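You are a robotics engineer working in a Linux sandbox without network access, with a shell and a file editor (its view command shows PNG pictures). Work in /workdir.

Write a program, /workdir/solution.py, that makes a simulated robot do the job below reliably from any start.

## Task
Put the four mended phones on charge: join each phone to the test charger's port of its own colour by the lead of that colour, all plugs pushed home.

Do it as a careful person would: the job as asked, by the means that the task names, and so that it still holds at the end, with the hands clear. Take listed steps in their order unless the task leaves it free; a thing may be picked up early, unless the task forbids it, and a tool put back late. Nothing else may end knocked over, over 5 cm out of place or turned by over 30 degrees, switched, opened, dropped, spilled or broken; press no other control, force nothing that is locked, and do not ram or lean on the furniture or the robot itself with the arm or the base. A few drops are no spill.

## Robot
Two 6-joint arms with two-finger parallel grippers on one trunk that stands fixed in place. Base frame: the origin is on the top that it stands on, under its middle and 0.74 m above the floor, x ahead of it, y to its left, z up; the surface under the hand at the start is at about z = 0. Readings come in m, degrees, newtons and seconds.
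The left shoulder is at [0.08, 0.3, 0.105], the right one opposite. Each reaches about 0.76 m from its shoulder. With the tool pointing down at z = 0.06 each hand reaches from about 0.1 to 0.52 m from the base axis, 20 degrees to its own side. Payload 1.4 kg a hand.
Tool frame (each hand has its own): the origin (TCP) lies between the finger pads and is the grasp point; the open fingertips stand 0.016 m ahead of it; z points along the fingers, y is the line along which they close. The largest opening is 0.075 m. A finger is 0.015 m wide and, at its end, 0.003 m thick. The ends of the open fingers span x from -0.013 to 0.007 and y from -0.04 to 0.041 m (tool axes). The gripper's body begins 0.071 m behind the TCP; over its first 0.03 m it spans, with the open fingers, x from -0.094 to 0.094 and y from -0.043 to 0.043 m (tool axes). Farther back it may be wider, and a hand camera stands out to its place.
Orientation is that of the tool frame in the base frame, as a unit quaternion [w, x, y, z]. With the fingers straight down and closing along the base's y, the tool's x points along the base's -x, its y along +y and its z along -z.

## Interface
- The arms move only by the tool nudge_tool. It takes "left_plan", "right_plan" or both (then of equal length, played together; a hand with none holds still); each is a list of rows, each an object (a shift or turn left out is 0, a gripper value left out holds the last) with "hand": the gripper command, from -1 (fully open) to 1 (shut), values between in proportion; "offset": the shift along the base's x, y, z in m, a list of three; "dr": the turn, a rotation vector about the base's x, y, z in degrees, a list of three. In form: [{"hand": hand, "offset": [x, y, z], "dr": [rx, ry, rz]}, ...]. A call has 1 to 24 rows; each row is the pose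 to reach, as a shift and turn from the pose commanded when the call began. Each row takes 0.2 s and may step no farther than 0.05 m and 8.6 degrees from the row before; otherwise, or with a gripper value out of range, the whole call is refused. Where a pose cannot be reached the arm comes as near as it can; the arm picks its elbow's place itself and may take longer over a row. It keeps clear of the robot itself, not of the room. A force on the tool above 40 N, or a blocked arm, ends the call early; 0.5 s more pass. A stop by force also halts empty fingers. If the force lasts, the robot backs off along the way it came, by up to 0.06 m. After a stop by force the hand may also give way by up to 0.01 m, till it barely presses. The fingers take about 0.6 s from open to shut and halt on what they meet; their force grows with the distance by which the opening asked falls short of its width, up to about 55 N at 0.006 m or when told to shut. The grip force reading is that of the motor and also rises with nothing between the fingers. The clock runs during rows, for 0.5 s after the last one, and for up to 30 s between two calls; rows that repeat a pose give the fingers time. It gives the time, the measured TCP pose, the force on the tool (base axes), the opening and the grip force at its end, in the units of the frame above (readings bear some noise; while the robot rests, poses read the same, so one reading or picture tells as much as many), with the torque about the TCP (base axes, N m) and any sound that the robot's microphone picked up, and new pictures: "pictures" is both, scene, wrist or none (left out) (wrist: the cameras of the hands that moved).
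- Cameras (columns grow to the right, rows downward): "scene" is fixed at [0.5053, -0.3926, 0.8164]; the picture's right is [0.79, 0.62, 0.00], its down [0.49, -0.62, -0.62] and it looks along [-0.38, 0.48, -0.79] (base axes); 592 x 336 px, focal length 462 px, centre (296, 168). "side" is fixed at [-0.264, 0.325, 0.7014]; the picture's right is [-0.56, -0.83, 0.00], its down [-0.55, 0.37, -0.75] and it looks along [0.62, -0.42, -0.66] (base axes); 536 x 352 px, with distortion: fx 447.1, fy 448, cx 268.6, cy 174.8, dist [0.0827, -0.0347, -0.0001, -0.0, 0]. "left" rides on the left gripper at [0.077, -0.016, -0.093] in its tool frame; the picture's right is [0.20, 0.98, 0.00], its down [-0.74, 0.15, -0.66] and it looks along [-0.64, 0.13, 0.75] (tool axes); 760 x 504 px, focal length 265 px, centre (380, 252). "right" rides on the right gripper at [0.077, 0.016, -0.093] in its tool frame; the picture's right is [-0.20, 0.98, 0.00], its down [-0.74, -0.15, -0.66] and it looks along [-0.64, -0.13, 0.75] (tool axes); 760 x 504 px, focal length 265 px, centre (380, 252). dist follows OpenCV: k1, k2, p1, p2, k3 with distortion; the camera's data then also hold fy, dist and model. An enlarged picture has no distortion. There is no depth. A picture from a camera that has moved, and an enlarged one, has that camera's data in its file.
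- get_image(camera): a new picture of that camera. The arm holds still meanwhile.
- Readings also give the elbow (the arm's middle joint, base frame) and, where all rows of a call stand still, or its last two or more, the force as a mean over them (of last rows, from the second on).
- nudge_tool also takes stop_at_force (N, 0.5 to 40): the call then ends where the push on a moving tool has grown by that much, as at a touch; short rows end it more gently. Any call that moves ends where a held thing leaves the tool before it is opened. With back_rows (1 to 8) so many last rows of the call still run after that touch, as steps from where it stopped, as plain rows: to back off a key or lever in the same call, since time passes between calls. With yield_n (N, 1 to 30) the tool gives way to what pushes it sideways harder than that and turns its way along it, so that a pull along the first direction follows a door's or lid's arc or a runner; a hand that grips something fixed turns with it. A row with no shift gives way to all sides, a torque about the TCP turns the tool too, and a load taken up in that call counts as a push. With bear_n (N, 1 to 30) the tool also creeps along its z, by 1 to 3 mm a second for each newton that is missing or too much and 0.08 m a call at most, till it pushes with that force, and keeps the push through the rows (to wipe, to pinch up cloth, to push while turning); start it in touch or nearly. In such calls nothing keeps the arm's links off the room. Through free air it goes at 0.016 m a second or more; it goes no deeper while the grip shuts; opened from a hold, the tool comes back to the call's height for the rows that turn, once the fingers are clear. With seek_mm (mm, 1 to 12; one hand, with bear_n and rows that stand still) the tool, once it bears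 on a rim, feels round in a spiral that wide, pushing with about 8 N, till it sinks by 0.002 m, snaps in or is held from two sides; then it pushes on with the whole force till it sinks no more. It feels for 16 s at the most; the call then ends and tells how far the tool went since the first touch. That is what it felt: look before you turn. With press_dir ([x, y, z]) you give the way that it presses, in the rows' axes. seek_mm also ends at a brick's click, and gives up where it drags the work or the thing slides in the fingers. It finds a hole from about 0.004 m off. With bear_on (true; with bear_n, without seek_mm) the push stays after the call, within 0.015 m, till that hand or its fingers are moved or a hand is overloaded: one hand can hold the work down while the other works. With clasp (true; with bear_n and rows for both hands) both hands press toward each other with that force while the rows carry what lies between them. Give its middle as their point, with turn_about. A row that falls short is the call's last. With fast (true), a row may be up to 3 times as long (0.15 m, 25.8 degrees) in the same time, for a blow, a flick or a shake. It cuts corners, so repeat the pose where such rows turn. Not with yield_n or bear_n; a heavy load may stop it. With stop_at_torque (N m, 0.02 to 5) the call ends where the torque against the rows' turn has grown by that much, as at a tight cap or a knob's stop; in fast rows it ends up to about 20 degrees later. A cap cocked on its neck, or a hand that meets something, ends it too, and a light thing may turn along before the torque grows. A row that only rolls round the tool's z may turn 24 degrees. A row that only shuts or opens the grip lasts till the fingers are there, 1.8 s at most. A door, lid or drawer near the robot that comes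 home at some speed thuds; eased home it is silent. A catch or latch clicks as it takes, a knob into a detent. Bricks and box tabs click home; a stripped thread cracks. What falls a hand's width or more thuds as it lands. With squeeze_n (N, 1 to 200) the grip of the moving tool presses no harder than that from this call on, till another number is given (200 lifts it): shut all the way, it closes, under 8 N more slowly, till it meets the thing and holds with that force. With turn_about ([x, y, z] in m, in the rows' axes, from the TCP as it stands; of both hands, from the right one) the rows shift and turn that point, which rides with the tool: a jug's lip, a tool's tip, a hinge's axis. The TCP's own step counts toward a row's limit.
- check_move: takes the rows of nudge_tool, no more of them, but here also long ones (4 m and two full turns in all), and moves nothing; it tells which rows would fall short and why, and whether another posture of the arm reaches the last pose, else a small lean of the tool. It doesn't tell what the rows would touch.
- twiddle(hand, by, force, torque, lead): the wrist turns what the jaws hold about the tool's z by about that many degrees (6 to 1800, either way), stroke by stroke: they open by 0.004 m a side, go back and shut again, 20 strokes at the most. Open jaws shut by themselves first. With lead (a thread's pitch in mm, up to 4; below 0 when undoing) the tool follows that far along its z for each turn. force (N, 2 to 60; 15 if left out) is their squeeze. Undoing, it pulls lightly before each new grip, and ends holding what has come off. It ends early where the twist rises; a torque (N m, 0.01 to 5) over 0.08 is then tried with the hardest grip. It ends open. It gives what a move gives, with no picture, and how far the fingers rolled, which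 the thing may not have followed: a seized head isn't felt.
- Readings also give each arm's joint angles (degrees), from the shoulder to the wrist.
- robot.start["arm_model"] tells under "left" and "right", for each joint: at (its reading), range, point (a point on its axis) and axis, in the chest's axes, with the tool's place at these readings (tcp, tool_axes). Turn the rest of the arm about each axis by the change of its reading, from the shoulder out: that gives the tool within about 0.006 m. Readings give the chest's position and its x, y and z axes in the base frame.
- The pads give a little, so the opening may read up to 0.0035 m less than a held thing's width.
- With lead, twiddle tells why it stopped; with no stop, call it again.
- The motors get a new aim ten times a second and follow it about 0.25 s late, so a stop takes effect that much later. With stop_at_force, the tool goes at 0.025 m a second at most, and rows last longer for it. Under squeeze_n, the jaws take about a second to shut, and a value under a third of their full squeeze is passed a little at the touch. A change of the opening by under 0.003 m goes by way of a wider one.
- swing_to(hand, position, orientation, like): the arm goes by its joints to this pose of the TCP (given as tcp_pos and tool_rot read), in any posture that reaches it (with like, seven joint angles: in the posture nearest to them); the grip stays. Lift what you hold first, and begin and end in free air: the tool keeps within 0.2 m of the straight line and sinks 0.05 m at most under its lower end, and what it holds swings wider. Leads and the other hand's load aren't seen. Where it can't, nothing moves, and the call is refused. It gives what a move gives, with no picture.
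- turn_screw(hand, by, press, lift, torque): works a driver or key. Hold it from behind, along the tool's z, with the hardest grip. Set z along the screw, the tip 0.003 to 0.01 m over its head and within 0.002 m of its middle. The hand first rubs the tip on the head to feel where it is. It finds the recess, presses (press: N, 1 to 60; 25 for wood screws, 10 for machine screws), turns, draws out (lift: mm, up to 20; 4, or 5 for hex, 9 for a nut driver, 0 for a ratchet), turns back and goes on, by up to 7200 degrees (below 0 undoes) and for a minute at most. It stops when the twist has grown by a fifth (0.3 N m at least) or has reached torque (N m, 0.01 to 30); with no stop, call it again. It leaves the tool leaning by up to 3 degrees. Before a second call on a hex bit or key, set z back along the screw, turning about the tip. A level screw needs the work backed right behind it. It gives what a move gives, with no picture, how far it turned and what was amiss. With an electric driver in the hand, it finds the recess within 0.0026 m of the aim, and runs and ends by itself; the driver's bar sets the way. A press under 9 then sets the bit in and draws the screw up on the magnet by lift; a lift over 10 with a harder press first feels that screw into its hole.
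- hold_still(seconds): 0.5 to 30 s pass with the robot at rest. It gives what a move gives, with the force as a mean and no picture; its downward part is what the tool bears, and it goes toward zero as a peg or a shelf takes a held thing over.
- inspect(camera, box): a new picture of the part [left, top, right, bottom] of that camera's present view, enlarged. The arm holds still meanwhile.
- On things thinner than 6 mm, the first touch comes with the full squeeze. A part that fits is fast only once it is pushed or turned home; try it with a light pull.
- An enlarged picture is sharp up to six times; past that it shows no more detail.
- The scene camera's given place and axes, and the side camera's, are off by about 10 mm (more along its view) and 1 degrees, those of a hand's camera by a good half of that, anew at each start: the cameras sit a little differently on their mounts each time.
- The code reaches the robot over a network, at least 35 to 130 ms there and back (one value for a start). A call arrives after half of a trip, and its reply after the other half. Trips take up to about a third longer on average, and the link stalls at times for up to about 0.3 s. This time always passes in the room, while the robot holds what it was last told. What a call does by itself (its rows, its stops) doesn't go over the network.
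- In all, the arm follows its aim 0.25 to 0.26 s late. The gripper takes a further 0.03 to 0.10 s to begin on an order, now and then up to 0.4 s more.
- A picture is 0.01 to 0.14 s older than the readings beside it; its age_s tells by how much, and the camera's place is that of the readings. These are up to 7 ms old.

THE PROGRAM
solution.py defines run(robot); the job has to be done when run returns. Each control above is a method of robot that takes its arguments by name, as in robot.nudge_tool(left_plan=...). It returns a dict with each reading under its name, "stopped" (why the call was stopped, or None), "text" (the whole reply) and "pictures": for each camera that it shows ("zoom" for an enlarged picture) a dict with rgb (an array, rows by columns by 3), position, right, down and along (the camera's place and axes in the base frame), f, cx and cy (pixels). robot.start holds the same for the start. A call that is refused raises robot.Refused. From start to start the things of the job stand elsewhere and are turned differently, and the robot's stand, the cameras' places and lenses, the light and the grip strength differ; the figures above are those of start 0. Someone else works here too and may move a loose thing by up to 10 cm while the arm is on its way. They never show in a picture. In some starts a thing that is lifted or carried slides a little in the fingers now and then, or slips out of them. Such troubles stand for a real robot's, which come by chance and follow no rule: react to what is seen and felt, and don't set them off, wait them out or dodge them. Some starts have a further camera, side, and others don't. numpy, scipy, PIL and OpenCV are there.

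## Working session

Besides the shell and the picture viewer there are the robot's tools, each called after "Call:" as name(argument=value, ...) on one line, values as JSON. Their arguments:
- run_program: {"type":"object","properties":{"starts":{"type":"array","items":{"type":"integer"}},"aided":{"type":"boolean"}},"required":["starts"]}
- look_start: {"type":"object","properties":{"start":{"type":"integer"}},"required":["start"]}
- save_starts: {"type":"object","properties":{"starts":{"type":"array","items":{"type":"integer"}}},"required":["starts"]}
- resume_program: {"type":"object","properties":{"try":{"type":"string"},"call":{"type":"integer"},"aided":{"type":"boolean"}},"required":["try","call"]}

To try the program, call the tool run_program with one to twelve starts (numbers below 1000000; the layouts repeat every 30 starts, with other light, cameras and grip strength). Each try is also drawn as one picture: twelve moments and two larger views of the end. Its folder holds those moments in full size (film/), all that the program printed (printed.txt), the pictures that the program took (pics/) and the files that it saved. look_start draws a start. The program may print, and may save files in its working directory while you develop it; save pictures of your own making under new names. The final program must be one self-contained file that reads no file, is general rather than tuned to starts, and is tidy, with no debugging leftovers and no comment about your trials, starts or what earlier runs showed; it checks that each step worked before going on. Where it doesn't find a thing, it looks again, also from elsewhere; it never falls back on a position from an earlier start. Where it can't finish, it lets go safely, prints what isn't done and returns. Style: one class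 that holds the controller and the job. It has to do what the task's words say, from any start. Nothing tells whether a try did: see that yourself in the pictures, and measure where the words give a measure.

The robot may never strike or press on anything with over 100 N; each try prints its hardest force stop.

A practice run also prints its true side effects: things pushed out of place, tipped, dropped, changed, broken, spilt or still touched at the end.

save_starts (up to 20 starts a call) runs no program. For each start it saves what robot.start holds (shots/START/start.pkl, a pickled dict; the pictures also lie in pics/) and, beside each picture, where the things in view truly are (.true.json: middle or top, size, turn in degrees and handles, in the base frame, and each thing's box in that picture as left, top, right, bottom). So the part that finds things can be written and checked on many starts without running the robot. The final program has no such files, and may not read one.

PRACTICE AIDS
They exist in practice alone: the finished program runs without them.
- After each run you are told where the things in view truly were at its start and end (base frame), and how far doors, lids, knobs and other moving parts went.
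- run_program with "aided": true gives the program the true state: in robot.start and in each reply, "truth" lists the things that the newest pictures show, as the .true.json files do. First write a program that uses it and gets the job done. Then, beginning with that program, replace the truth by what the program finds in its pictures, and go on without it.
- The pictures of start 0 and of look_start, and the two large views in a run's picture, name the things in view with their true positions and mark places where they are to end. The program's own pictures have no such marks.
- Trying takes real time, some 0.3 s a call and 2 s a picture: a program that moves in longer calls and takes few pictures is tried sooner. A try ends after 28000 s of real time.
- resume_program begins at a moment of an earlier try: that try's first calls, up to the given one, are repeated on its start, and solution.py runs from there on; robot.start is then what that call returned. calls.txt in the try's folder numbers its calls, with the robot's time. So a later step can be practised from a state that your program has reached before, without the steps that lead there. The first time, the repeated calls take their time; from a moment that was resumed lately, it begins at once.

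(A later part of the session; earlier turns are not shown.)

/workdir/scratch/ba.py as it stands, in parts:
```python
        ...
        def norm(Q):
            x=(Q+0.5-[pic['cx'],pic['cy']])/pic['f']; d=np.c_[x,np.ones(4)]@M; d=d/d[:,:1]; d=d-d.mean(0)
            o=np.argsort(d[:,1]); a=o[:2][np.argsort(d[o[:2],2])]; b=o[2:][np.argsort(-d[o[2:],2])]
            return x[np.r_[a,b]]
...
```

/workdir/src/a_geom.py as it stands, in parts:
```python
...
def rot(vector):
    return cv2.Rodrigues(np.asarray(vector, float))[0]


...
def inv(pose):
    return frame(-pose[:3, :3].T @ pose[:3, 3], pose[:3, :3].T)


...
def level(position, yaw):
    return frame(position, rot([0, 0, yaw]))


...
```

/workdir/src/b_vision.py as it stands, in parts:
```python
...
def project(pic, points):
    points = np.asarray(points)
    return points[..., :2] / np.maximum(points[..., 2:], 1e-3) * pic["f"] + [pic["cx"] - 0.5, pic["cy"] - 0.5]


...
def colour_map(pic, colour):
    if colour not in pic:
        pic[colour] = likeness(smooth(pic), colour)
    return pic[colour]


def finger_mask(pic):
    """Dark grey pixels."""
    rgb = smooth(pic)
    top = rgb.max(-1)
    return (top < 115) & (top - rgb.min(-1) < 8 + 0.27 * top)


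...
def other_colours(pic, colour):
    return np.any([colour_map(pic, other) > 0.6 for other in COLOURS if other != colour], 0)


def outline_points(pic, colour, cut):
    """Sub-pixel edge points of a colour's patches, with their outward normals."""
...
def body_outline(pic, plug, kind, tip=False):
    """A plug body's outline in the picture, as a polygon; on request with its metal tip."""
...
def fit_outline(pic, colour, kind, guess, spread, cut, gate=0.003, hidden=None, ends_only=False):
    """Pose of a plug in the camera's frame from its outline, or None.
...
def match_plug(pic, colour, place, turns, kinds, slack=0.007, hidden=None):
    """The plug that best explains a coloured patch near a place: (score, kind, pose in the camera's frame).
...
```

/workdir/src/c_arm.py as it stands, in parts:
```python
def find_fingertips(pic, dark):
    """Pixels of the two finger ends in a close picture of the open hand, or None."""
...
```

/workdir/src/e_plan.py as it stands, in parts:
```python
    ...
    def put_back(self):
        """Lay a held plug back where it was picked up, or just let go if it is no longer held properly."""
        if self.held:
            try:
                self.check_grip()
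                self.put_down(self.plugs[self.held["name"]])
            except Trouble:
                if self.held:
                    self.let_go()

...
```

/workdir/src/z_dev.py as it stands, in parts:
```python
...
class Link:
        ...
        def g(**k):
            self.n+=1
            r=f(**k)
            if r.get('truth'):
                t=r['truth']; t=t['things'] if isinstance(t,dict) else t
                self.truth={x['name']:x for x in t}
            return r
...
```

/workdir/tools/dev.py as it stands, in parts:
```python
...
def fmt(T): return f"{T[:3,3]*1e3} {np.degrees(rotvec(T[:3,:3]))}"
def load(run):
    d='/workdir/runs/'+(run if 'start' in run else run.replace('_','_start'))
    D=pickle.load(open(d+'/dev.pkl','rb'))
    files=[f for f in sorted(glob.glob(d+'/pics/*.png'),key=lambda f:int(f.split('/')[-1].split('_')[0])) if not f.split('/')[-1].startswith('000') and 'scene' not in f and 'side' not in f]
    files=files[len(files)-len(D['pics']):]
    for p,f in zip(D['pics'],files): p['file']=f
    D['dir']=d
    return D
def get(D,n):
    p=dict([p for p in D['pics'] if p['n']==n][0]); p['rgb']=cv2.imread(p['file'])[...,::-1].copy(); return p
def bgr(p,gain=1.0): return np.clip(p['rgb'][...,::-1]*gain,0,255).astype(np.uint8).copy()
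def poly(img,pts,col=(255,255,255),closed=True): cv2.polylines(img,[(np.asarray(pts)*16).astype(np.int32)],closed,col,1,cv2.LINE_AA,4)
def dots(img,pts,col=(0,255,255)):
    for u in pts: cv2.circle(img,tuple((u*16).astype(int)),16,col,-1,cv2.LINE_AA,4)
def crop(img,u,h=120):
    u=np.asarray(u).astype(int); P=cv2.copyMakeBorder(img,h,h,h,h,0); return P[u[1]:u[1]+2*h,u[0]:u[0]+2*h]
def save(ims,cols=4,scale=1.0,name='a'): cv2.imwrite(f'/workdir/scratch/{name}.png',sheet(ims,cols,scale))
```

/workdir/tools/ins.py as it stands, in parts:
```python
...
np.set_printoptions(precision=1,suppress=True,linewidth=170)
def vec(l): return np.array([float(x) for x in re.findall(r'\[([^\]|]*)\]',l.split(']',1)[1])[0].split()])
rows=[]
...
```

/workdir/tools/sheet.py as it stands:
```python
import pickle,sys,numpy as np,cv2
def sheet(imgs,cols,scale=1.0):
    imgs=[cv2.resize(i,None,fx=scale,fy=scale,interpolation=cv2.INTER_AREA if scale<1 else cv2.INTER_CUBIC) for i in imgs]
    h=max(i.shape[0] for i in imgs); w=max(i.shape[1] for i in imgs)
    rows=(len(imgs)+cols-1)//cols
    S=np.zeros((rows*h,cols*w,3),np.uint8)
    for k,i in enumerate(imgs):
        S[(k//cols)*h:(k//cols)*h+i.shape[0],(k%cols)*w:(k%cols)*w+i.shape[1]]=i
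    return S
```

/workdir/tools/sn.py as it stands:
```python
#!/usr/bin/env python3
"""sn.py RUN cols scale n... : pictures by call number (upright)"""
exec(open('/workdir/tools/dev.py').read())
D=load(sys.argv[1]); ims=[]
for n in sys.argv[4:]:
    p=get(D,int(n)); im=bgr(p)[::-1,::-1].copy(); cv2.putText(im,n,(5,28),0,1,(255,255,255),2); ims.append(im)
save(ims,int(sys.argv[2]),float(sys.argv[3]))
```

```bash
cd /workdir; for s in 1; do echo == $s; grep -E "MOVE|TROUBLE|TRY|SEND|Trace|Error" runs/023_start$s/log.txt | cut -c1-190; done
```

```text
== 1
[56|36] MOVE right ('green', 'wide') [397.05  -9.55   4.  ] [  0.   0. -36.] -> [328.51 -24.     4.  ] [0.   0.   2.49]
[90|51] MOVE left ('yellow', 'wide') [346.66  46.41   4.  ] [  0.   0. -27.] -> False
[131|69] TRY left ('yellow', 'wide') (0, 0.0005) True
[136|73] MOVE left ('yellow', 'narrow') [381.29 104.64   3.5 ] [ 0.  0. 27.] -> [255.1   52.88   3.5 ] [0.   0.   2.49]
[161|85] MOVE left ('red', 'wide') [370.94 223.59   4.  ] [ 0.  0. 36.] -> False
[195|102] TRY left ('red', 'wide') (0, 0.0005) True
[202|106] MOVE left ('red', 'narrow') [334.04 233.98   3.5 ] [ 0.  0. 63.] -> False
[238|123] TRY left ('red', 'narrow') (0, 0.0005) True
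[244|127] MOVE right ('green', 'narrow') [337.05 -78.56   3.5 ] [ 0.  0. 18.] -> [ 331.98 -103.92    3.5 ] [0.   0.   2.49]
[270|140] MOVE right ('blue', 'wide') [ 381.5  -195.22    4.  ] [ 0.  0. 36.] -> [ 369.56 -162.34    4.  ] [0.   0.   2.49]
[288|148] TROUBLE the fingers do not get round the plug
[292|150] MOVE right ('blue', 'narrow') [ 418.75 -255.42    3.5 ] [ 0.  0. 27.] -> [ 373.04 -242.27    3.5 ] [0.   0.   2.49]
[316|162] MOVE right ('blue', 'wide') [ 374.65 -187.49    4.  ] [0. 0. 0.] -> [ 369.56 -162.34    4.  ] [0.   0.   2.49]
[338|174] MOVE right ('blue', 'narrow') [ 369.29 -242.6     3.5 ] [0. 0. 0.] -> [ 372.17 -222.29    3.5 ] [0.   0.   2.49]
[362|186] MOVE right ('green', 'narrow') [ 324.5  -103.07    3.5 ] [0. 0. 0.] -> [331.12 -83.94   3.5 ] [0.   0.   2.49]
[384|198] MOVE right ('blue', 'wide') [ 362.02 -166.37    4.  ] [0. 0. 0.] -> [ 368.69 -142.36    4.  ] [0.   0.   2.49]
[406|210] MOVE right ('blue', 'narrow') [ 366.59 -222.1     3.5 ] [0. 0. 0.] -> [ 371.3  -202.31    3.5 ] [0.   0.   2.49]
[414|214] TROUBLE the plug is not where it was
[418|216] MOVE right ('green', 'narrow') [328.24 -84.9    3.5 ] [0. 0. 9.] -> [296.15 -85.46   3.5 ] [0.   0.   2.49]
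[441|228] MOVE right ('blue', 'wide') [ 359.08 -146.99    4.  ] [0. 0. 0.] -> [ 333.72 -143.88    4.  ] [0.   0.   2.49]
[464|240] MOVE right ('blue', 'narrow') [ 358.81 -220.17    3.5 ] [0. 0. 9.] -> [ 371.3  -202.31    3.5 ] [0.   0.   2.49]
[489|254] MOVE right ('green', 'narrow') [296.99 -84.16   3.5 ] [0. 0. 0.] -> [ 297.02 -105.44    3.5 ] [0.   0.   2.49]
[511|266] MOVE right ('blue', 'wide') [ 329.68 -149.83    4.  ] [0. 0. 9.] -> [ 299.63 -165.39    4.  ] [0.   0.   2.49]
[537|280] MOVE right ('blue', 'wide') [ 294.72 -163.08    4.  ] [0. 0. 9.] -> False
[578|300] TRY right ('blue', 'wide') (0, 0.0005) True
[584|304] MOVE right ('blue', 'narrow') [ 344.32 -196.05    3.5 ] [  0.   0. -54.] -> [ 298.76 -145.41    3.5 ] [0.   0.   2.49]
[609|316] MOVE right ('blue', 'narrow') [ 307.58 -155.84    3.5 ] [  0.   0. -45.] -> [ 333.72 -143.88    3.5 ] [0.   0.   2.49]
[634|328] MOVE right ('blue', 'narrow') [ 343.94 -152.28    3.5 ] [  0.   0. -27.] -> [ 298.76 -145.41    3.5 ] [0.   0.   2.49]
[662|342] MOVE right ('blue', 'narrow') [ 312.01 -158.13    3.5 ] [  0.   0. -36.] -> [ 333.72 -143.88    3.5 ] [0.   0.   2.49]
[687|354] MOVE right ('blue', 'narrow') [ 343.65 -153.91    3.5 ] [  0.   0. -27.] -> [ 298.76 -145.41    3.5 ] [0.   0.   2.49]
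[711|366] MOVE right ('green', 'narrow') [ 303.75 -109.6     3.5 ] [ 0.  0. -9.] -> [ 331.98 -103.92    3.5 ] [0.   0.   2.49]
[733|378] MOVE right ('green', 'narrow') [ 327.13 -108.17    3.5 ] [0. 0. 0.] -> [331.12 -83.94   3.5 ] [0.   0.   2.49]
[756|390] MOVE right ('green', 'narrow') [326.98 -89.85   3.5 ] [0. 0. 0.] -> [366.08 -82.42   3.5 ] [0.   0.   2.49]
[778|402] MOVE right ('green', 'narrow') [357.93 -82.35   3.5 ] [0. 0. 9.] -> [ 366.95 -102.4     3.5 ] [0.   0.   2.49]
[800|414] MOVE right ('blue', 'narrow') [ 350.35 -161.83    3.5 ] [  0.   0. -18.] -> [ 371.3  -202.31    3.5 ] [0.   0.   2.49]
[827|427] MOVE left ('yellow', 'narrow') [284.27  90.21   3.5 ] [ 0.  0. 45.] -> [254.23  72.87   3.5 ] [0.   0.   2.49]
[852|439] MOVE left ('yellow', 'narrow') [269.61 100.9    3.5 ] [ 0.  0. 45.] -> [254.23  72.87   3.5 ] [0.   0.   2.49]
[877|451] MOVE left ('yellow', 'narrow') [272.26  99.19   3.5 ] [ 0.  0. 36.] -> [254.23  72.87   3.5 ] [0.   0.   2.49]
[901|463] MOVE left ('yellow', 'narrow') [272.23  97.79   3.5 ] [ 0.  0. 36.] -> [254.23  72.87   3.5 ] [0.   0.   2.49]
[926|475] MOVE left ('yellow', 'narrow') [272.15  92.5    3.5 ] [ 0.  0. 36.] -> [254.23  72.87   3.5 ] [0.   0.   2.49]
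[958|490] MOVE left ('yellow', 'narrow') [273.17  94.89   3.5 ] [ 0.  0. 36.] -> [254.23  72.87   3.5 ] [0.   0.   2.49]
[985|503] MOVE right ('green', 'narrow') [359.97 -98.46   3.5 ] [0. 0. 9.] -> [ 367.82 -122.38    3.5 ] [0.   0.   2.49]
[1015|518] MOVE right ('blue', 'narrow') [ 374.6  -194.15    3.5 ] [  0.   0. -27.] -> False
[1048|535] TRY right ('blue', 'narrow') (0, 0.0005) True
[1058|540] MOVE left ('yellow', 'narrow') [268.79  97.19   3.5 ] [ 0.  0. 36.] -> [254.23  72.87   3.5 ] [0.   0.   2.49]
[1083|552] MOVE left ('yellow', 'narrow') [270.3   98.47   3.5 ] [ 0.  0. 45.] -> [254.23  72.87   3.5 ] [0.   0.   2.49]
[1107|564] MOVE left ('yellow', 'narrow') [269.14  97.36   3.5 ] [ 0.  0. 45.] -> [254.23  72.87   3.5 ] [0.   0.   2.49]
```

```bash
cd /workdir; cat > tools/mv.py <<'EOF'
#!/usr/bin/env python3
"""compact move list: mv.py RUN [starts]"""
import sys,glob,re
for f in sorted(glob.glob(f'/workdir/runs/{sys.argv[1]}_start*/log.txt'),key=lambda f:int(f.split('start')[1].split('/')[0])):
    s=f.split('start')[1].split('/')[0]
    if len(sys.argv)>2 and s not in sys.argv[2:]: continue
    out=[]
    for l in open(f):
        w=l.split()
        if len(w)<2: continue
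        n=w[0].strip('[]').split('|')[-1]
        if w[1]=='MOVE':
            v=[[float(x) for x in g.split()] for g in re.findall(r'\[([^\]|]*)\]',l.split(']',1)[1])]
            out.append(f"\n  {n} {w[2][0]}:{w[3][2].upper()}{w[4][1]}({v[0][0]:.0f},{v[0][1]:.0f},{v[1][2]:.0f})"+(f">({v[2][0]:.0f},{v[2][1]:.0f},{v[3][2]:.0f})" if len(v)>2 else ''))
        elif w[1]=='TRY': out.append('IN' if 'True' in l else 'miss')
        elif w[1] in('TROUBLE','SEND','LOST','NOTE'): out.append(f'!{n} '+' '.join(w[2:])[:60])
        elif 'Error' in l or 'Trouble:' in l: out.append('\n  '+l.strip()[:150])
    print('==',s,' '.join(out).replace('\n  ',' | ') if len(sys.argv)<=2 else ' '.join(out))
EOF
python3 tools/mv.py 023 0 2 6
```

```text
== 0 
  36 l:Yn(291,135,-27)>(210,121,1) 
  50 l:Rw(279,207,-27) IN 
  73 l:Rn(323,252,36) IN 
  95 l:Gw(368,-56,-0) !103 the fingers do not get round the plug 
  106 l:Bw(278,-12,-18) miss IN 
  146 l:Yw(238,70,9) IN 
  168 l:Gw(362,-51,-0) !176 the fingers do not get round the plug 
  179 r:Gn(365,-126,0)>(320,-97,1) 
  191 l:Gw(357,-60,-9) !200 the fingers do not get round the plug 
  203 l:Gw(356,-58,-9) !212 the fingers do not get round the plug 
  215 r:Gn(325,-109,0)>(320,-137,1) 
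  227 l:Gw(357,-59,-9) IN 
  251 l:Gn(310,-113,-54) !272 stopped in row 4 (left hand): the arm was blocked; the comma !272 the left arm did not get through its move 
  280 r:Bn(294,82,99)>(213,-39,1) !288 the plug is not where it was 
  290 l:Gn(307,-73,-108) !294 the plug is not where it was 
  297 l:Gn(307,-64,-99) !303 the plug is not where it was 
  305 l:Gn(307,-64,-99) !313 the plug is not where it was 
  315 l:Gn(307,-63,-99) !321 the plug is not where it was 
  323 l:Gn(307,-64,-99) !331 the plug is not where it was 
  334 l:Gn(305,-71,-108) !338 the plug is not where it was 
  342 r:Bn(293,83,99)>(248,-38,1) 
  357 r:Bn(257,-25,81)>(213,-39,1) !359 the plug is not where it was 
  361 r:Bn(257,-25,81)>(213,-39,1) !363 the plug is not where it was 
  366 l:Gn(262,-70,-108) !373 the plug is not where it was 
  376 r:Bn(260,-25,81)>(213,-39,1) !378 the plug is not where it was 
  381 l:Gn(273,-68,-99) !385 the plug is not where it was 
  388 r:Bn(260,-23,81)>(213,-39,1) !390 the plug is not where it was 
  392 r:Yn(232,170,81)>(210,121,1) 
  408 l:Gn(282,-72,-99)>(246,42,1) !410 the plug is not where it was 
  412 l:Yn(271,140,27)>(210,101,1) 
  426 l:Gn(280,-71,-99) !428 the plug is not where it was 
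  430 l:Gn(278,-70,-108) !433 the plug is not where it was 
  436 l:Gn(278,-70,-108) !439 the plug is not where it was 
  442 l:Gn(279,-69,-108) !445 the plug is not where it was 
  448 r:Bn(259,-25,81)>(214,-59,1) !451 the plug is not where it was 
  457 l:Gn(276,-71,-108) !461 the plug is not where it was 
  464 l:Yn(217,111,18)>(245,102,1) !472 the fingers do not get round the plug 
  475 l:Gn(279,-75,-108) !479 the plug is not where it was 
  483 r:Bn(258,-25,63)>(214,-59,1) !487 the plug is not where it was 
  489 l:Yn(218,102,27)>(243,182,1)
== 2 
  36 l:Yn(354,107,-27)>(255,90,1) 
  78 r:Gn(420,-101,18)>(364,-87,1) !81 the plug is not where it was 
  83 r:Gn(420,-102,18)>(364,-87,1) !85 the plug is not where it was 
  87 l:Gw(396,-36,18) IN 
  143 l:Yw(256,83,-18) !151 the fingers do not get round the plug 
  153 l:Rw(304,147,0) miss IN 
  188 l:Rn(328,220,63) IN 
  213 r:Gn(412,-91,-18)>(257,-10,1) !217 the plug is not where it was 
  223 l:Yw(257,60,-27) IN 
  246 r:Gn(410,-88,-9)>(258,-30,1) 
  261 r:Bn(324,-64,36)>(366,-167,1) !265 the fingers do not get round the plug 
  267 r:Bn(324,-64,45)>(329,-88,1) 
  279 r:Bw(310,-43,9) IN 
  300 r:Bn(393,-123,-9) IN 
  323 l:Gn(274,-39,-36) IN 
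  346 r:Yn(383,158,63) !348 the right arm cannot reach 
  350 r:Yn(386,156,63) !354 the fingers do not get round the plug 
  <run_path>.Trouble: the right arm cannot reach
== 6 
  42 r:Gn(324,10,0)>(279,-9,1) !51 the fingers do not get round the plug 
  53 r:Gn(326,10,0)>(279,-9,1) !61 the fingers do not get round the plug 
  64 r:Gn(323,8,0)>(279,-9,1) !73 the fingers do not get round the plug 
  75 l:Yn(404,172,0)>(277,171,1) 
  88 r:Gn(324,10,0)>(279,-9,1) !97 the fingers do not get round the plug 
  100 r:Gn(324,9,0)>(279,-9,1) !109 the fingers do not get round the plug 
  111 r:Gn(326,10,0)>(279,-9,1) !115 the fingers do not get round the plug 
  121 r:Bw(363,-166,27) !125 the plug is not where it was 
  130 l:Gw(322,80,0) IN 
  151 r:Gn(390,-23,9)>(244,-29,1) !160 the fingers do not get round the plug 
  162 r:Gn(393,-20,9)>(244,-29,1) !164 the plug is not where it was 
  166 r:Gn(393,-19,9)>(244,-29,1) !168 the plug is not where it was 
  170 r:Gn(393,-19,9)>(244,-29,1) !172 the plug is not where it was 
  174 r:Gn(393,-20,9)>(244,-29,1) !176 the plug is not where it was 
  179 l:Yn(282,175,18)>(242,171,1) 
  191 r:Gn(391,-20,9)>(244,-29,1) !200 the fingers do not get round the plug 
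  202 r:Gn(393,-19,9)>(244,-29,1) !204 the plug is not where it was 
  206 r:Gn(393,-20,9)>(244,-29,1) !208 the plug is not where it was 
  210 r:Gn(393,-19,9)>(244,-29,1) !212 the plug is not where it was 
  215 l:Yw(298,116,18)>(244,31,1) 
  227 l:Rw(257,77,18) IN 
  248 l:Rn(278,190,72)>(243,111,1) 
  260 l:Rn(269,143,36) IN 
  282 l:Gn(395,-22,9) !284 the plug is not where it was 
  287 r:Bw(362,-166,27)>(350,-148,1) !291 the plug is not where it was 
  296 l:Yn(243,173,27)>(243,71,1) 
  308 l:Gn(391,-22,9) !310 the plug is not where it was 
  313 r:Bn(398,-228,27)>(351,-228,1) !315 the plug is not where it was 
  317 r:Bw(362,-166,27)>(350,-148,1) !321 the plug is not where it was 
  323 l:Gn(392,-27,9) !326 the plug is not where it was 
  329 r:Yw(250,30,9)>(245,-69,1) !337 the fingers do not get round the plug 
  341 r:Bn(398,-229,27)>(351,-228,1) !343 the plug is not where it was 
  345 r:Bw(363,-166,27)>(350,-148,1) !349 the plug is not where it was 
  351 l:Gn(398,-29,9) !354 the plug is not where it was 
  357 l:Yw(250,30,9)>(244,11,1) 
  372 l:Gn(403,-22,9) !374 the plug is not where it was 
  377 r:Bn(398,-228,27)>(351,-228,1) !379 the plug is not where it was 
  381 r:Bw(363,-166,27)>(350,-148,1) !385 the plug is not where it was 
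  387 l:Gn(398,-29,9) !390 the plug is not where it was 
  393 r:Yw(242,17,0)>(245,-69,1) !401 the fingers do not get round the plug
```

View /workdir/runs/023_start2/film.png

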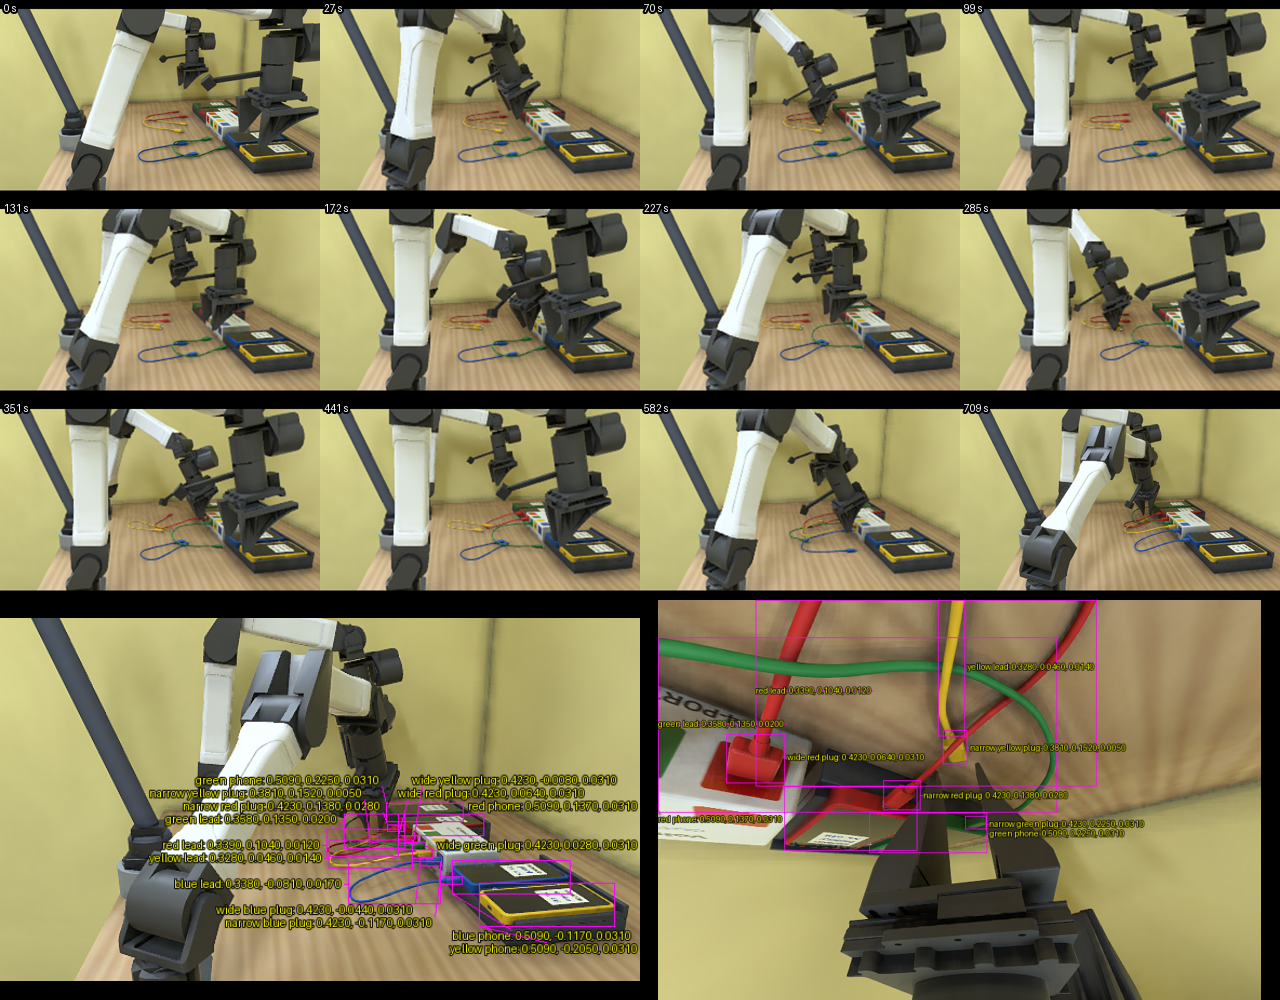

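```bash
cd /workdir; grep -vE "sees|PLAN" runs/023_start6/log.txt | awk -F'[|\\]]' '$2>=42 && $2<=62 || $2>=121 && $2<=125 || $2>=151 && $2<=164' | cut -c1-150;  grep -vE "sees|PLAN" runs/023_start0/log.txt | awk -F'[|\\]]' '$2>=95 && $2<=103' | cut -c1-150; python3 - <<'EOF'
exec(open('/workdir/tools/dev.py').read())
D=load('023_6'); print([p['n'] for p in D['pics'] if 42<p['n']<170])
EOF
```

```text
[61|42] MOVE right ('green', 'narrow') [324.44   9.82   3.5 ] [0. 0. 0.] -> [278.96  -8.71   3.5 ] [0.   0.   0.53]
[72|45]   close 0.92 (np.float64(0.7), '[328.16  11.8    4.6 ] [-0.67 -1.28  0.58]')
[76|47]   close 0.91 (np.float64(0.67), '[326.16  12.77   5.02] [-0.03  0.09  0.75]')
[76|47]   down [ 1.03 -0.74  3.26] [-1.89 -0.71 -2.62] [ 0.09 -1.3   0.02]
[79|49]   close 0.89 (np.float64(0.59), '[327.15  11.68   4.67] [-0.01  0.4   0.32]')
[79|49]   down [-1.04  1.93  3.52] [-0.41  1.78 -3.67] [-0.55 -0.4  -0.38]
[83|51]   close 0.9 (np.float64(0.62), '[327.14  12.43   4.48] [0.04 0.51 1.05]')
[83|51]   down [-1.45  0.96  3.6 ] [-0.16  0.91 -3.89] [ 0.04 -0.14  0.7 ]
[83|51] TROUBLE the fingers do not get round the plug
[83|51] MARK m1 51
[86|53] MOVE right ('green', 'narrow') [326.    10.46   3.5 ] [0. 0. 0.] -> [278.96  -8.71   3.5 ] [0.   0.   0.53]
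[93|55]   close 0.93 (np.float64(0.68), '[327.74  13.13   5.52] [-0.62 -1.23  1.35]')
[96|57]   close 0.91 (np.float64(0.67), '[326.26  13.97   4.64] [0.03 0.04 1.44]')
[96|57]   down [ 0.64 -2.59  3.6 ] [-1.65 -2.52 -3.1 ] [ 0.15 -1.4  -0.27]
[100|59]   close 0.89 (np.float64(0.53), '[327.34  12.65   4.42] [-0.03  0.4   1.  ]')
[100|59]   down [-0.9   2.57  3.63] [-0.6   2.36 -3.7 ] [-0.72 -0.36 -0.25]
[103|61]   close 0.9 (np.float64(0.6), '[327.48  12.14   4.22] [0.03 0.4  1.01]')
[103|61]   down [-1.13  1.23  3.93] [-0.57  1.17 -4.06] [-0.15 -0.19  0.14]
[103|61] TROUBLE the fingers do not get round the plug
[103|61] MARK m2 61
[239|121] MOVE right ('blue', 'wide') [ 362.52 -166.18    4.  ] [ 0.  0. 27.] -> False
[245|123]   close 0.88 (np.float64(0.47), '[ 374.97 -160.69   -2.93] [-2.6  -1.85 30.34]')
[249|125]   close 0.9 (np.float64(0.28), '[ 376.74 -160.75   -2.93] [ 3.55  0.61 29.65]')
[249|125] TROUBLE the plug is not where it was
[249|125] MARK m8 125
[301|151] MOVE right ('green', 'narrow') [389.83 -22.86   3.5 ] [0. 0. 9.] -> [244.14 -29.03   3.5 ] [0.   0.   0.53]
[310|154]   close 0.91 (np.float64(0.35), '[395.25 -16.57   3.85] [-0.07 -0.88  5.69]')
[314|156]   close 0.91 (np.float64(0.46), '[393.75 -15.53   3.95] [ 0.46 -0.11  5.87]')
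[314|156]   down [ 2.2  -2.1   3.65] [-3.2  -2.05 -2.46] [ 0.22 -1.04  0.23]
[318|158]   close 0.91 (np.float64(0.45), '[393.4  -15.21   3.64] [0.71 0.04 5.93]')
[318|158]   down [-0.67 -0.82  3.84] [-0.96 -0.9  -3.78] [-0.17 -0.15  0.29]
[321|160]   close 0.9 (np.float64(0.44), '[393.79 -15.69   3.65] [ 0.55 -0.03  5.93]')
[321|160]   down [0.7  0.42 3.65] [-2.02  0.33 -3.05] [-0.3  -0.49 -0.03]
[321|160] TROUBLE the fingers do not get round the plug
[321|160] MARK m10 160
[327|162] MOVE right ('green', 'narrow') [392.79 -19.61   3.5 ] [0. 0. 9.] -> [244.14 -29.03   3.5 ] [0.   0.   0.53]
[332|164]   close 0.93 (np.float64(0.22), '[394.39 -16.37   6.14] [-0.14 -0.43  5.5 ]')
[332|164] TROUBLE the plug is not where it was
[332|164] MARK m11 164
[173|95] MOVE left ('green', 'wide') [368.   -55.74   4.  ] [ 0.  0. -0.] -> False
[177|97]   close 0.93 (np.float64(0.37), '[371.03 -56.17   4.85] [ 0.07 -2.27 -1.87]')
[181|99]   close 0.89 (np.float64(0.55), '[373.84 -56.38   4.25] [-0.24 -1.45 -1.8 ]')
[181|99]   down [-3.23  1.33  3.75] [ 1.7   1.1  -4.85] [-0.45 -1.11  0.96]
[184|101]   close 0.89 (np.float64(0.52), '[376.39 -54.72   3.46] [-0.15 -1.78 -1.35]')
[184|101]   down [-1.86 -2.57  4.05] [-0.07 -2.44 -4.44] [0.44 0.13 0.12]
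[188|103]   close 0.9 (np.float64(0.54), '[376.24 -54.71   3.62] [-0.3  -1.9  -1.87]')
[188|103]   down [ 1.29 -0.82  3.55] [-2.61 -0.72 -2.68] [ 0.22 -0.18 -0.31]
[188|103] TROUBLE the fingers do not get round the plug
[188|103] MARK m4 103
[45, 47, 49, 51, 53, 55, 57, 59, 61, 64, 67, 69, 71, 73, 75, 78, 80, 88, 91, 93, 95, 97, 100, 103, 105, 107, 109, 111, 113, 115, 118, 121, 123, 125, 127, 130, 132, 134, 138, 140, 142, 145, 151, 154, 156, 158, 160, 162, 164, 166, 168]
```

```bash
cd /workdir; for s in 0 1 2 6; do echo == $s; grep -E "fingers (l|r)" runs/023_start$s/log.txt; awk '/MOVE/{h=$3} / down /{l=$0; sub(/.*down \[/,"",l); sub(/\].*/,"",l); split(l,a," "); r[h]=r[h] " " a[3]} END{for(k in r) print k, r[k]}' runs/023_start$s/log.txt; done; python3 tools/sn.py 023_6 3 0.6 45 47 51 123 125 164
```

```text
== 0
[3|2] fingers left [0.12 0.62 0.23] [ 0.02 78.5   0.01]
[23|17] fingers right [5.68 0.1  9.82] [ 0.69 78.69  0.52]
left  -0.15 -0.22 1.47 -0.42 3.75 4.05 3.55 1.92 0.77 4.01 3.96 4.07 4.38 4.14 4.31 4.6 3.5 3.5 1.31 0.67 -2.94 -6.09 -8.95 -3.83 -5.91 -10.41 0.92 -1.68 -1.36 -5.64 -7.61 -6.13 -3.32
right  0.34 -1.63 6.22 0.89 0.12 -5.82 -0.77
== 1
[3|2] fingers left [ 0.55 -1.39  5.82] [-0.38 78.6  -0.26]
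[24|17] fingers right [-0.4   2.    5.68] [-1.02 78.18 -0.69]
left  1.14 -1.14 0.06 -0.62 -0.97 -2.24 -1.95 -2.67 -2.28 -1.95 -2.1 -2.24 -2.25
right  2.07 1.89 -0.08 2.93 4.35 3.64 1. 1.83 0.42 0.57 1.76 0.06 1.61 1.07 0.53 0.48 1.72 1.68 1.59 1.59 1.64 -0.92 -0.67 -1.45 -0.45 -1.32 0.7 0.37 0.32 0.01 -0.18 0.3 -0.13
== 2
[3|2] fingers left [ 4.61 -0.58  0.39] [-0.29 78.5  -0.2 ]
[24|17] fingers right [-1.6   0.59 -3.97] [ 0.39 78.5   0.24]
left  -0.66 1.17 1.03 1.68 1.14 1.32 0.12 -0.37 0.89 -1.72
right  2.56 2.45 9.04 1.34 1.35 0.64 13.74
== 6
[3|2] fingers left [-24.93  10.39  25.81] [-5.82 77.83 -3.22]
[6|4] fingers left [-9.57 -0.32  6.39] [-0.39 78.4  -0.23]
[26|19] fingers right [-5.63  5.9  14.1 ] [-1.5  78.46 -1.03]
left  -0.99 0.73 -1.53 0.24 0.4 -0.86 -2.27 -1.18 0.46
right  3.26 3.52 3.6 3.6 3.63 3.93 3.69 3.35 3.47 3.6 3.79 3.76 3.52 3.52 3.75 8.32 3.65 3.84 3.65 4.1 3.58 3.97 4.82 4.88 4.75 4.81 4.92 4.69
```

View /workdir/scratch/a.png

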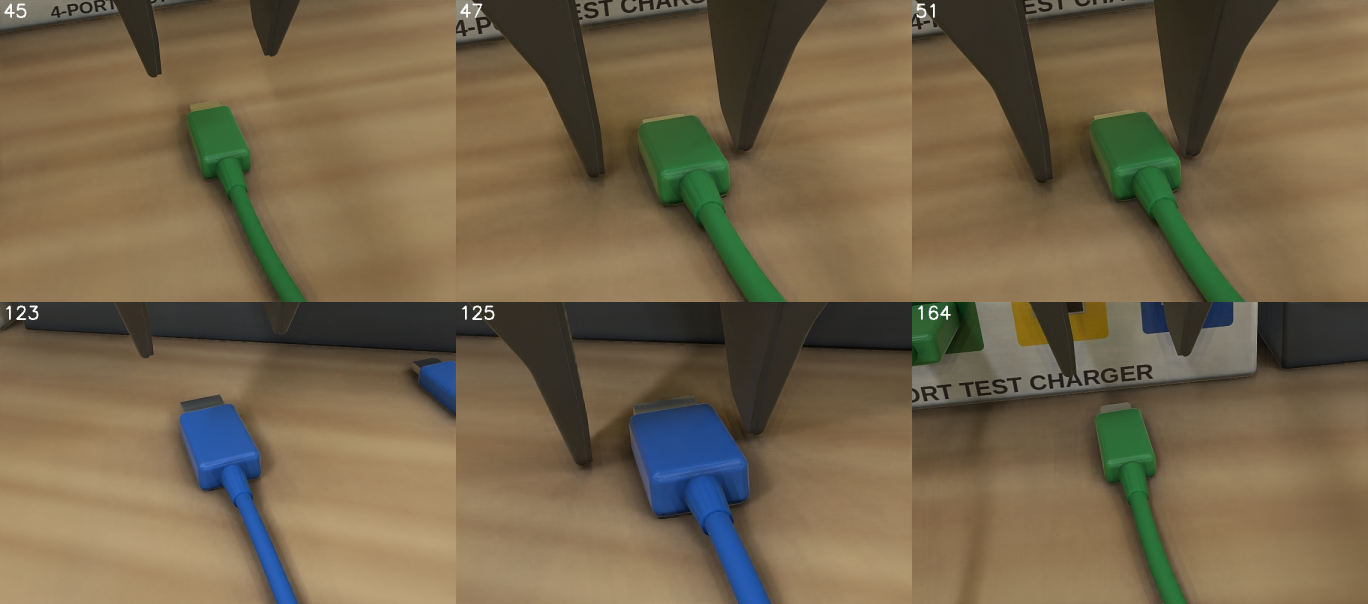

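```bash
cd /workdir; cat > scratch/f1.py <<'EOF'
exec(open('/workdir/tools/dev.py').read())
D=load('023_6'); ims=[]
for n,name,P in ((47,('green','narrow'),level([.326,.0128,.004],0)),(125,('blue','wide'),level([.375,-.1607,-0.002],np.radians(30))),(164,('green','narrow'),level([.394,-.016,.004],np.radians(5)))):
    pic=get(D,n); colour,kind=name
    guess, cover = inv(pic["pose"]) @ P, other_colours(pic, colour)
    turns = [guess[:3, :3] @ rot([0, 0, yaw]) for yaw in np.radians(np.arange(-16, 17, 4))]
    score, _, pose = match_plug(pic, colour, guess[:3, 3], turns, [kind], 0.008, cover)
    cover |= finger_mask(pic) & (colour_map(pic, colour) < 0.15)
    for cut in (0.5,0.33):
        fit=fit_outline(pic,colour,kind,pose,np.array([0.005, 0.005, 0.003, 3, 1, 8]),cut,hidden=cover)
        im=bgr(pic,1.3); im[cover]=im[cover]//2+np.array([100,0,100],np.uint8)
        print(n,cut,fit['share'],fmt(pic['pose']@fit['pose']), np.linalg.norm(fit['pose'][:3,3]))
        poly(im,body_outline(pic,fit['pose'],kind)); dots(im,outline_points(pic,colour,cut)[0],(0,0,255)); dots(im,fit['pixels'])
        ims.append(crop(im,project(pic,fit['pose'][:3,3]),130))
save(ims,3,1.7)
EOF
python3 scratch/f1.py
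```

```text
47 0.5 0.5348256145162892 [330.77  11.65   2.64] [ 0.33 -1.25  1.39] 0.12993276439010348
47 0.33 0.6288839667496043 [326.17  12.77   5.04] [-0.07  0.35  0.63] 0.12463022276670589
125 0.5 0.28509193504025016 [ 376.95 -160.62   -2.9 ] [ 3.17  1.46 29.33] 0.13181844025946945
125 0.33 0.2562317963915925 [ 376.52 -160.71   -2.63] [ 3.3   1.71 29.03] 0.13130787995208304
164 0.5 0.1933258614888262 [394.87 -16.39   5.83] [-0.15 -0.47  5.48] 0.14025358017922107
164 0.33 0.20042425115753845 [393.68 -16.36   6.66] [-0.09 -0.16  5.1 ] 0.13880592975795858
```

View /workdir/scratch/a.png

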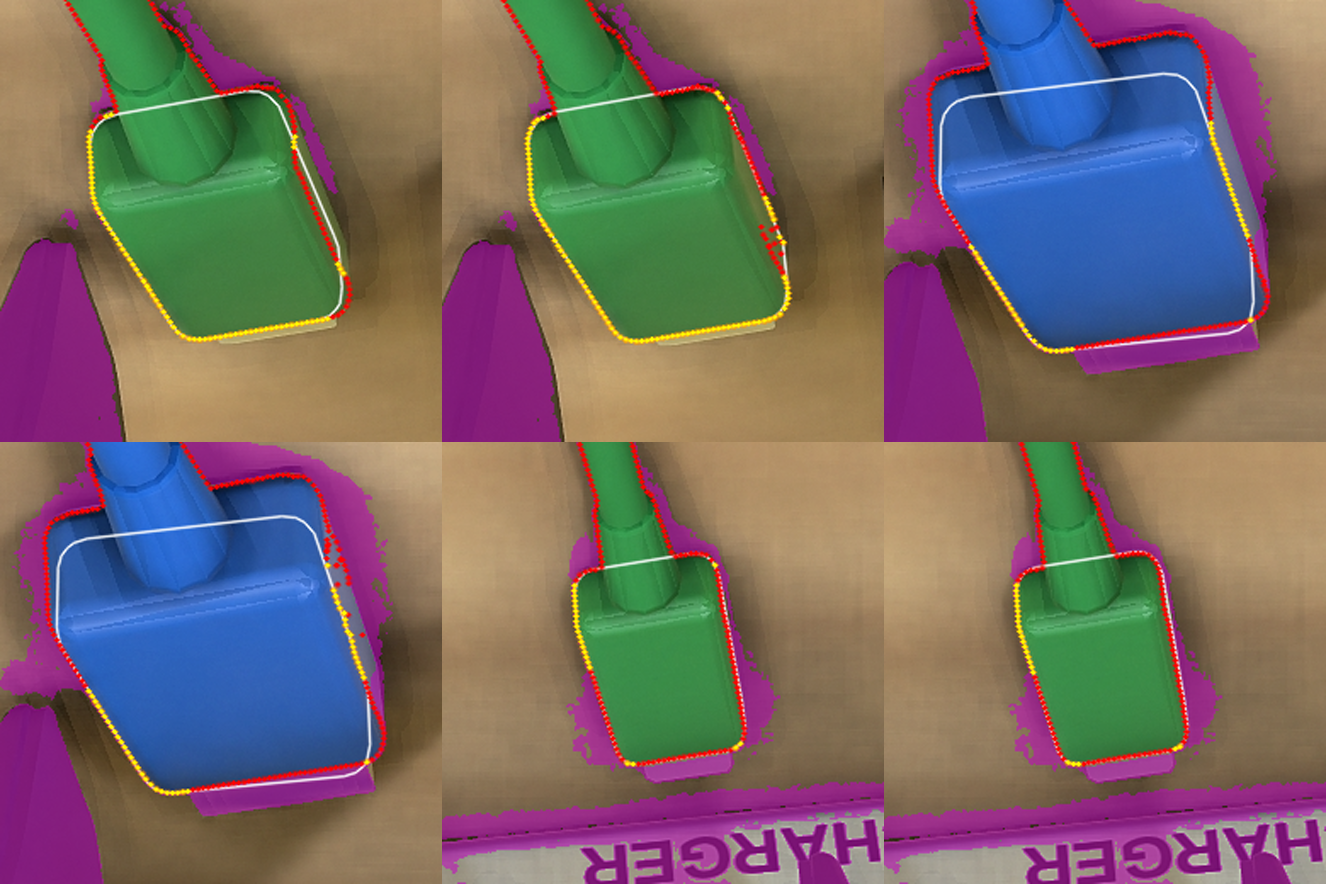

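```bash
cd /workdir; cat scratch/lay.py; cat scratch/plan1.py | head -40; python3 -c "import mujoco" 
```

```text
exec(open('/workdir/tools/dev.py').read())
out=[]
COL=dict(red=(40,40,220),green=(40,160,40),blue=(220,80,30),yellow=(0,190,230))
for s in range(30):
    T={}
    for f in glob.glob(f'/workdir/shots/{s}/pics/*.true.json'):
        for t in json.load(open(f))['things']: T[t['name']]=t
    im=np.full((250,440,3),255,np.uint8)
    def P(p): return (int((0.42-p[1])*550),int((0.50-p[0])*550))
    off=dict(green=.215,red=.127,blue=-.127,yellow=-.215)
    ph=([(T[c+' phone']['centre'],c) for c in off if c+' phone' in T]+[([0.56,0.275],'green')])[0]; fx=ph[0][0]-0.074; cy=ph[0][1]-off[ph[1]]
    for c,y in list(off.items())+[('red',.054),('green',.018),('yellow',-.018),('blue',-.054)]:
        w=0.036 if abs(y)>0.1 else 0.013
        cv2.rectangle(im,P((fx,cy+y+w)),P((fx+0.03,cy+y-w)),COL[c],-1)
    for c in COL:
        ends=[]
        for k,W in (('wide',9),('narrow',5)):
            t=T.get(f'{k} {c} plug')
            if not t: continue
            a=np.radians(t['yaw']+90); d=np.array([np.cos(a),np.sin(a),0]); m=np.array(t['centre'])
            cv2.line(im,P(m-d*0.012),P(m+d*0.015),COL[c],W); ends.append((m,d))
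        if len(ends)==2:
            d=ends[0][1]; mid=(ends[0][0]+ends[1][0])/2-d*0.105; r=(ends[0][0]-ends[1][0])/2
            pts=[ends[0][0]]+[mid+r*np.cos(a)-d*0.036*np.sin(a) for a in np.linspace(0,np.pi,9)]+[ends[1][0]]
            cv2.polylines(im,[np.array([P(p) for p in pts])],False,COL[c],2)
    cv2.circle(im,P((0.08,0.3)),8,(0,0,0),-1); cv2.circle(im,P((0.08,-0.3)),8,(0,0,0),-1)
    cv2.putText(im,str(s),(5,22),0,0.8,(0,0,0),2); cv2.rectangle(im,(0,0),(439,249),(0,0,0),1); out.append(im)
save(out,5,0.85)
exec(open('/workdir/scratch/reach2.py').read().split("if __name__")[0])
def setup(s):
    r=R(); r.start=pickle.load(open(f'/workdir/shots/{s}/start.pkl','rb')); j=PhoneCharging(r); T=truth(s)
    ph=([(T[c+' phone']['centre'],c) for c in off if c+' phone' in T]+[([0.459,0.275],'green')])[0]; fx=ph[0][0]-0.074; cy=ph[0][1]-off[ph[1]]
    j.row=level([fx,0,0.031],0)
    for c in COLOURS:
        for k in KINDS:
            j.ports[c,k]=level([fx,cy+(off if k=='narrow' else offw)[c],0.031],0)
            t=T[f'{k} {c} plug']; j.plugs[c,k]=level(t['centre'],np.radians(t['yaw']+90))
    return j,fx,cy
def cables(j):
    for c in COLOURS:
        P=[j.seat((c,k)) if (c,k) in j.done else j.plugs[c,k] for k in KINDS]
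        pts=lead_shape(*P); t=np.linspace(0,len(pts)-1,150); pts=np.c_[[np.interp(t,np.arange(len(pts)),pts[:,a]) for a in (0,1)]].T
        j.cables[c]=np.vstack([np.c_[pts,np.full(150,0.002)]]+[[[*p[:2,3],0.007]] for p in P])
for s in map(int,sys.argv[1:]):
    j,fx,cy=setup(s); out=[]; log=[]; j.note=lambda *w: log.append(w); t0=time.time()
    for _ in range(16):
        if not j.plugs: break
        cables(j); m=j.next_move(); name,place=m; cost=log[-1][1][0][0]
        p=partner_of(name)
        if place is None:
            out.append(f"{name[0][0].upper()}{name[1][0]}"+(f"{cost}" if cost>1.2 else '')); j.done.add(name); j.plugs.pop(name)
            if p in j.plugs: j.plugs[p]=towed(j.plugs[p],j.seat(name))
        else:
            out.append(f"{name[0][0]}{name[1][0]}>({(place[1,3]-cy)*1e3:.0f},{(fx-place[0,3])*1e3:.0f}){cost}"); j.plugs[name]=place; j.shifts[name]+=1
    print(s,len(out),*out,f'{time.time()-t0:.0f}s',flush=True)
```

```bash
cd /workdir; python3 scratch/lay.py
```

```text
(no output)
```

View /workdir/scratch/a.png

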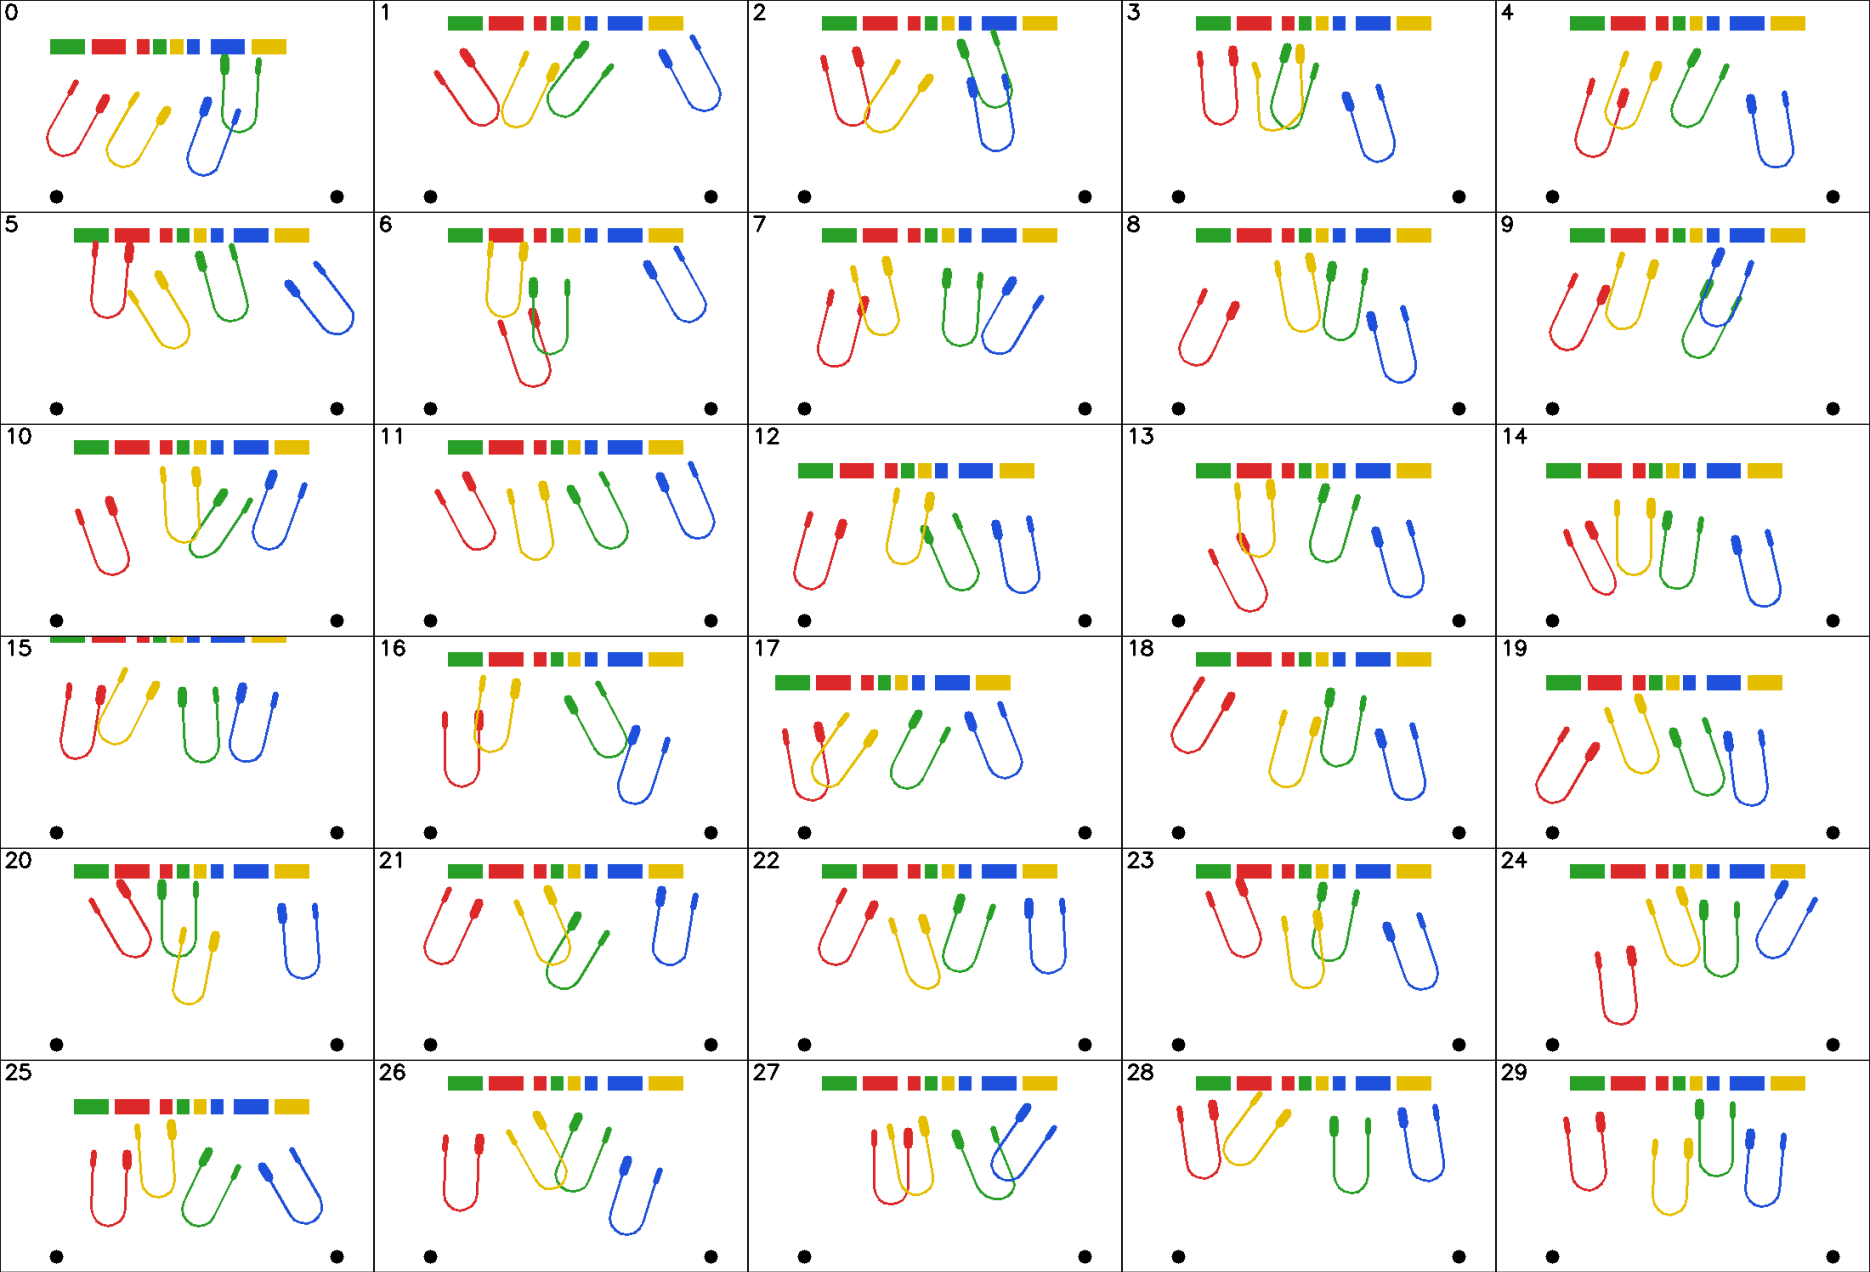

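```bash
cd /workdir; cat > scratch/f2.py <<'EOF'
exec(open('/workdir/tools/dev.py').read())
ims=[]
for r,n in (('023_6',19),('023_6',2),('023_6',4),('023_0',17),('023_0',2),('023_2',17)):
    D=load(r); pic=get(D,n); m=finger_mask(pic); t=find_fingertips(pic,m)
    im=bgr(pic,1.5); cs=cv2.findContours(m.astype(np.uint8),cv2.RETR_LIST,cv2.CHAIN_APPROX_NONE)[0]; cv2.drawContours(im,cs,-1,(255,0,255),1)
    if t is not None: dots(im,t)
    ims.append(im[130:400])
save(ims,2,1.0)
EOF
python3 scratch/f2.py
```

```text
(no output)
```

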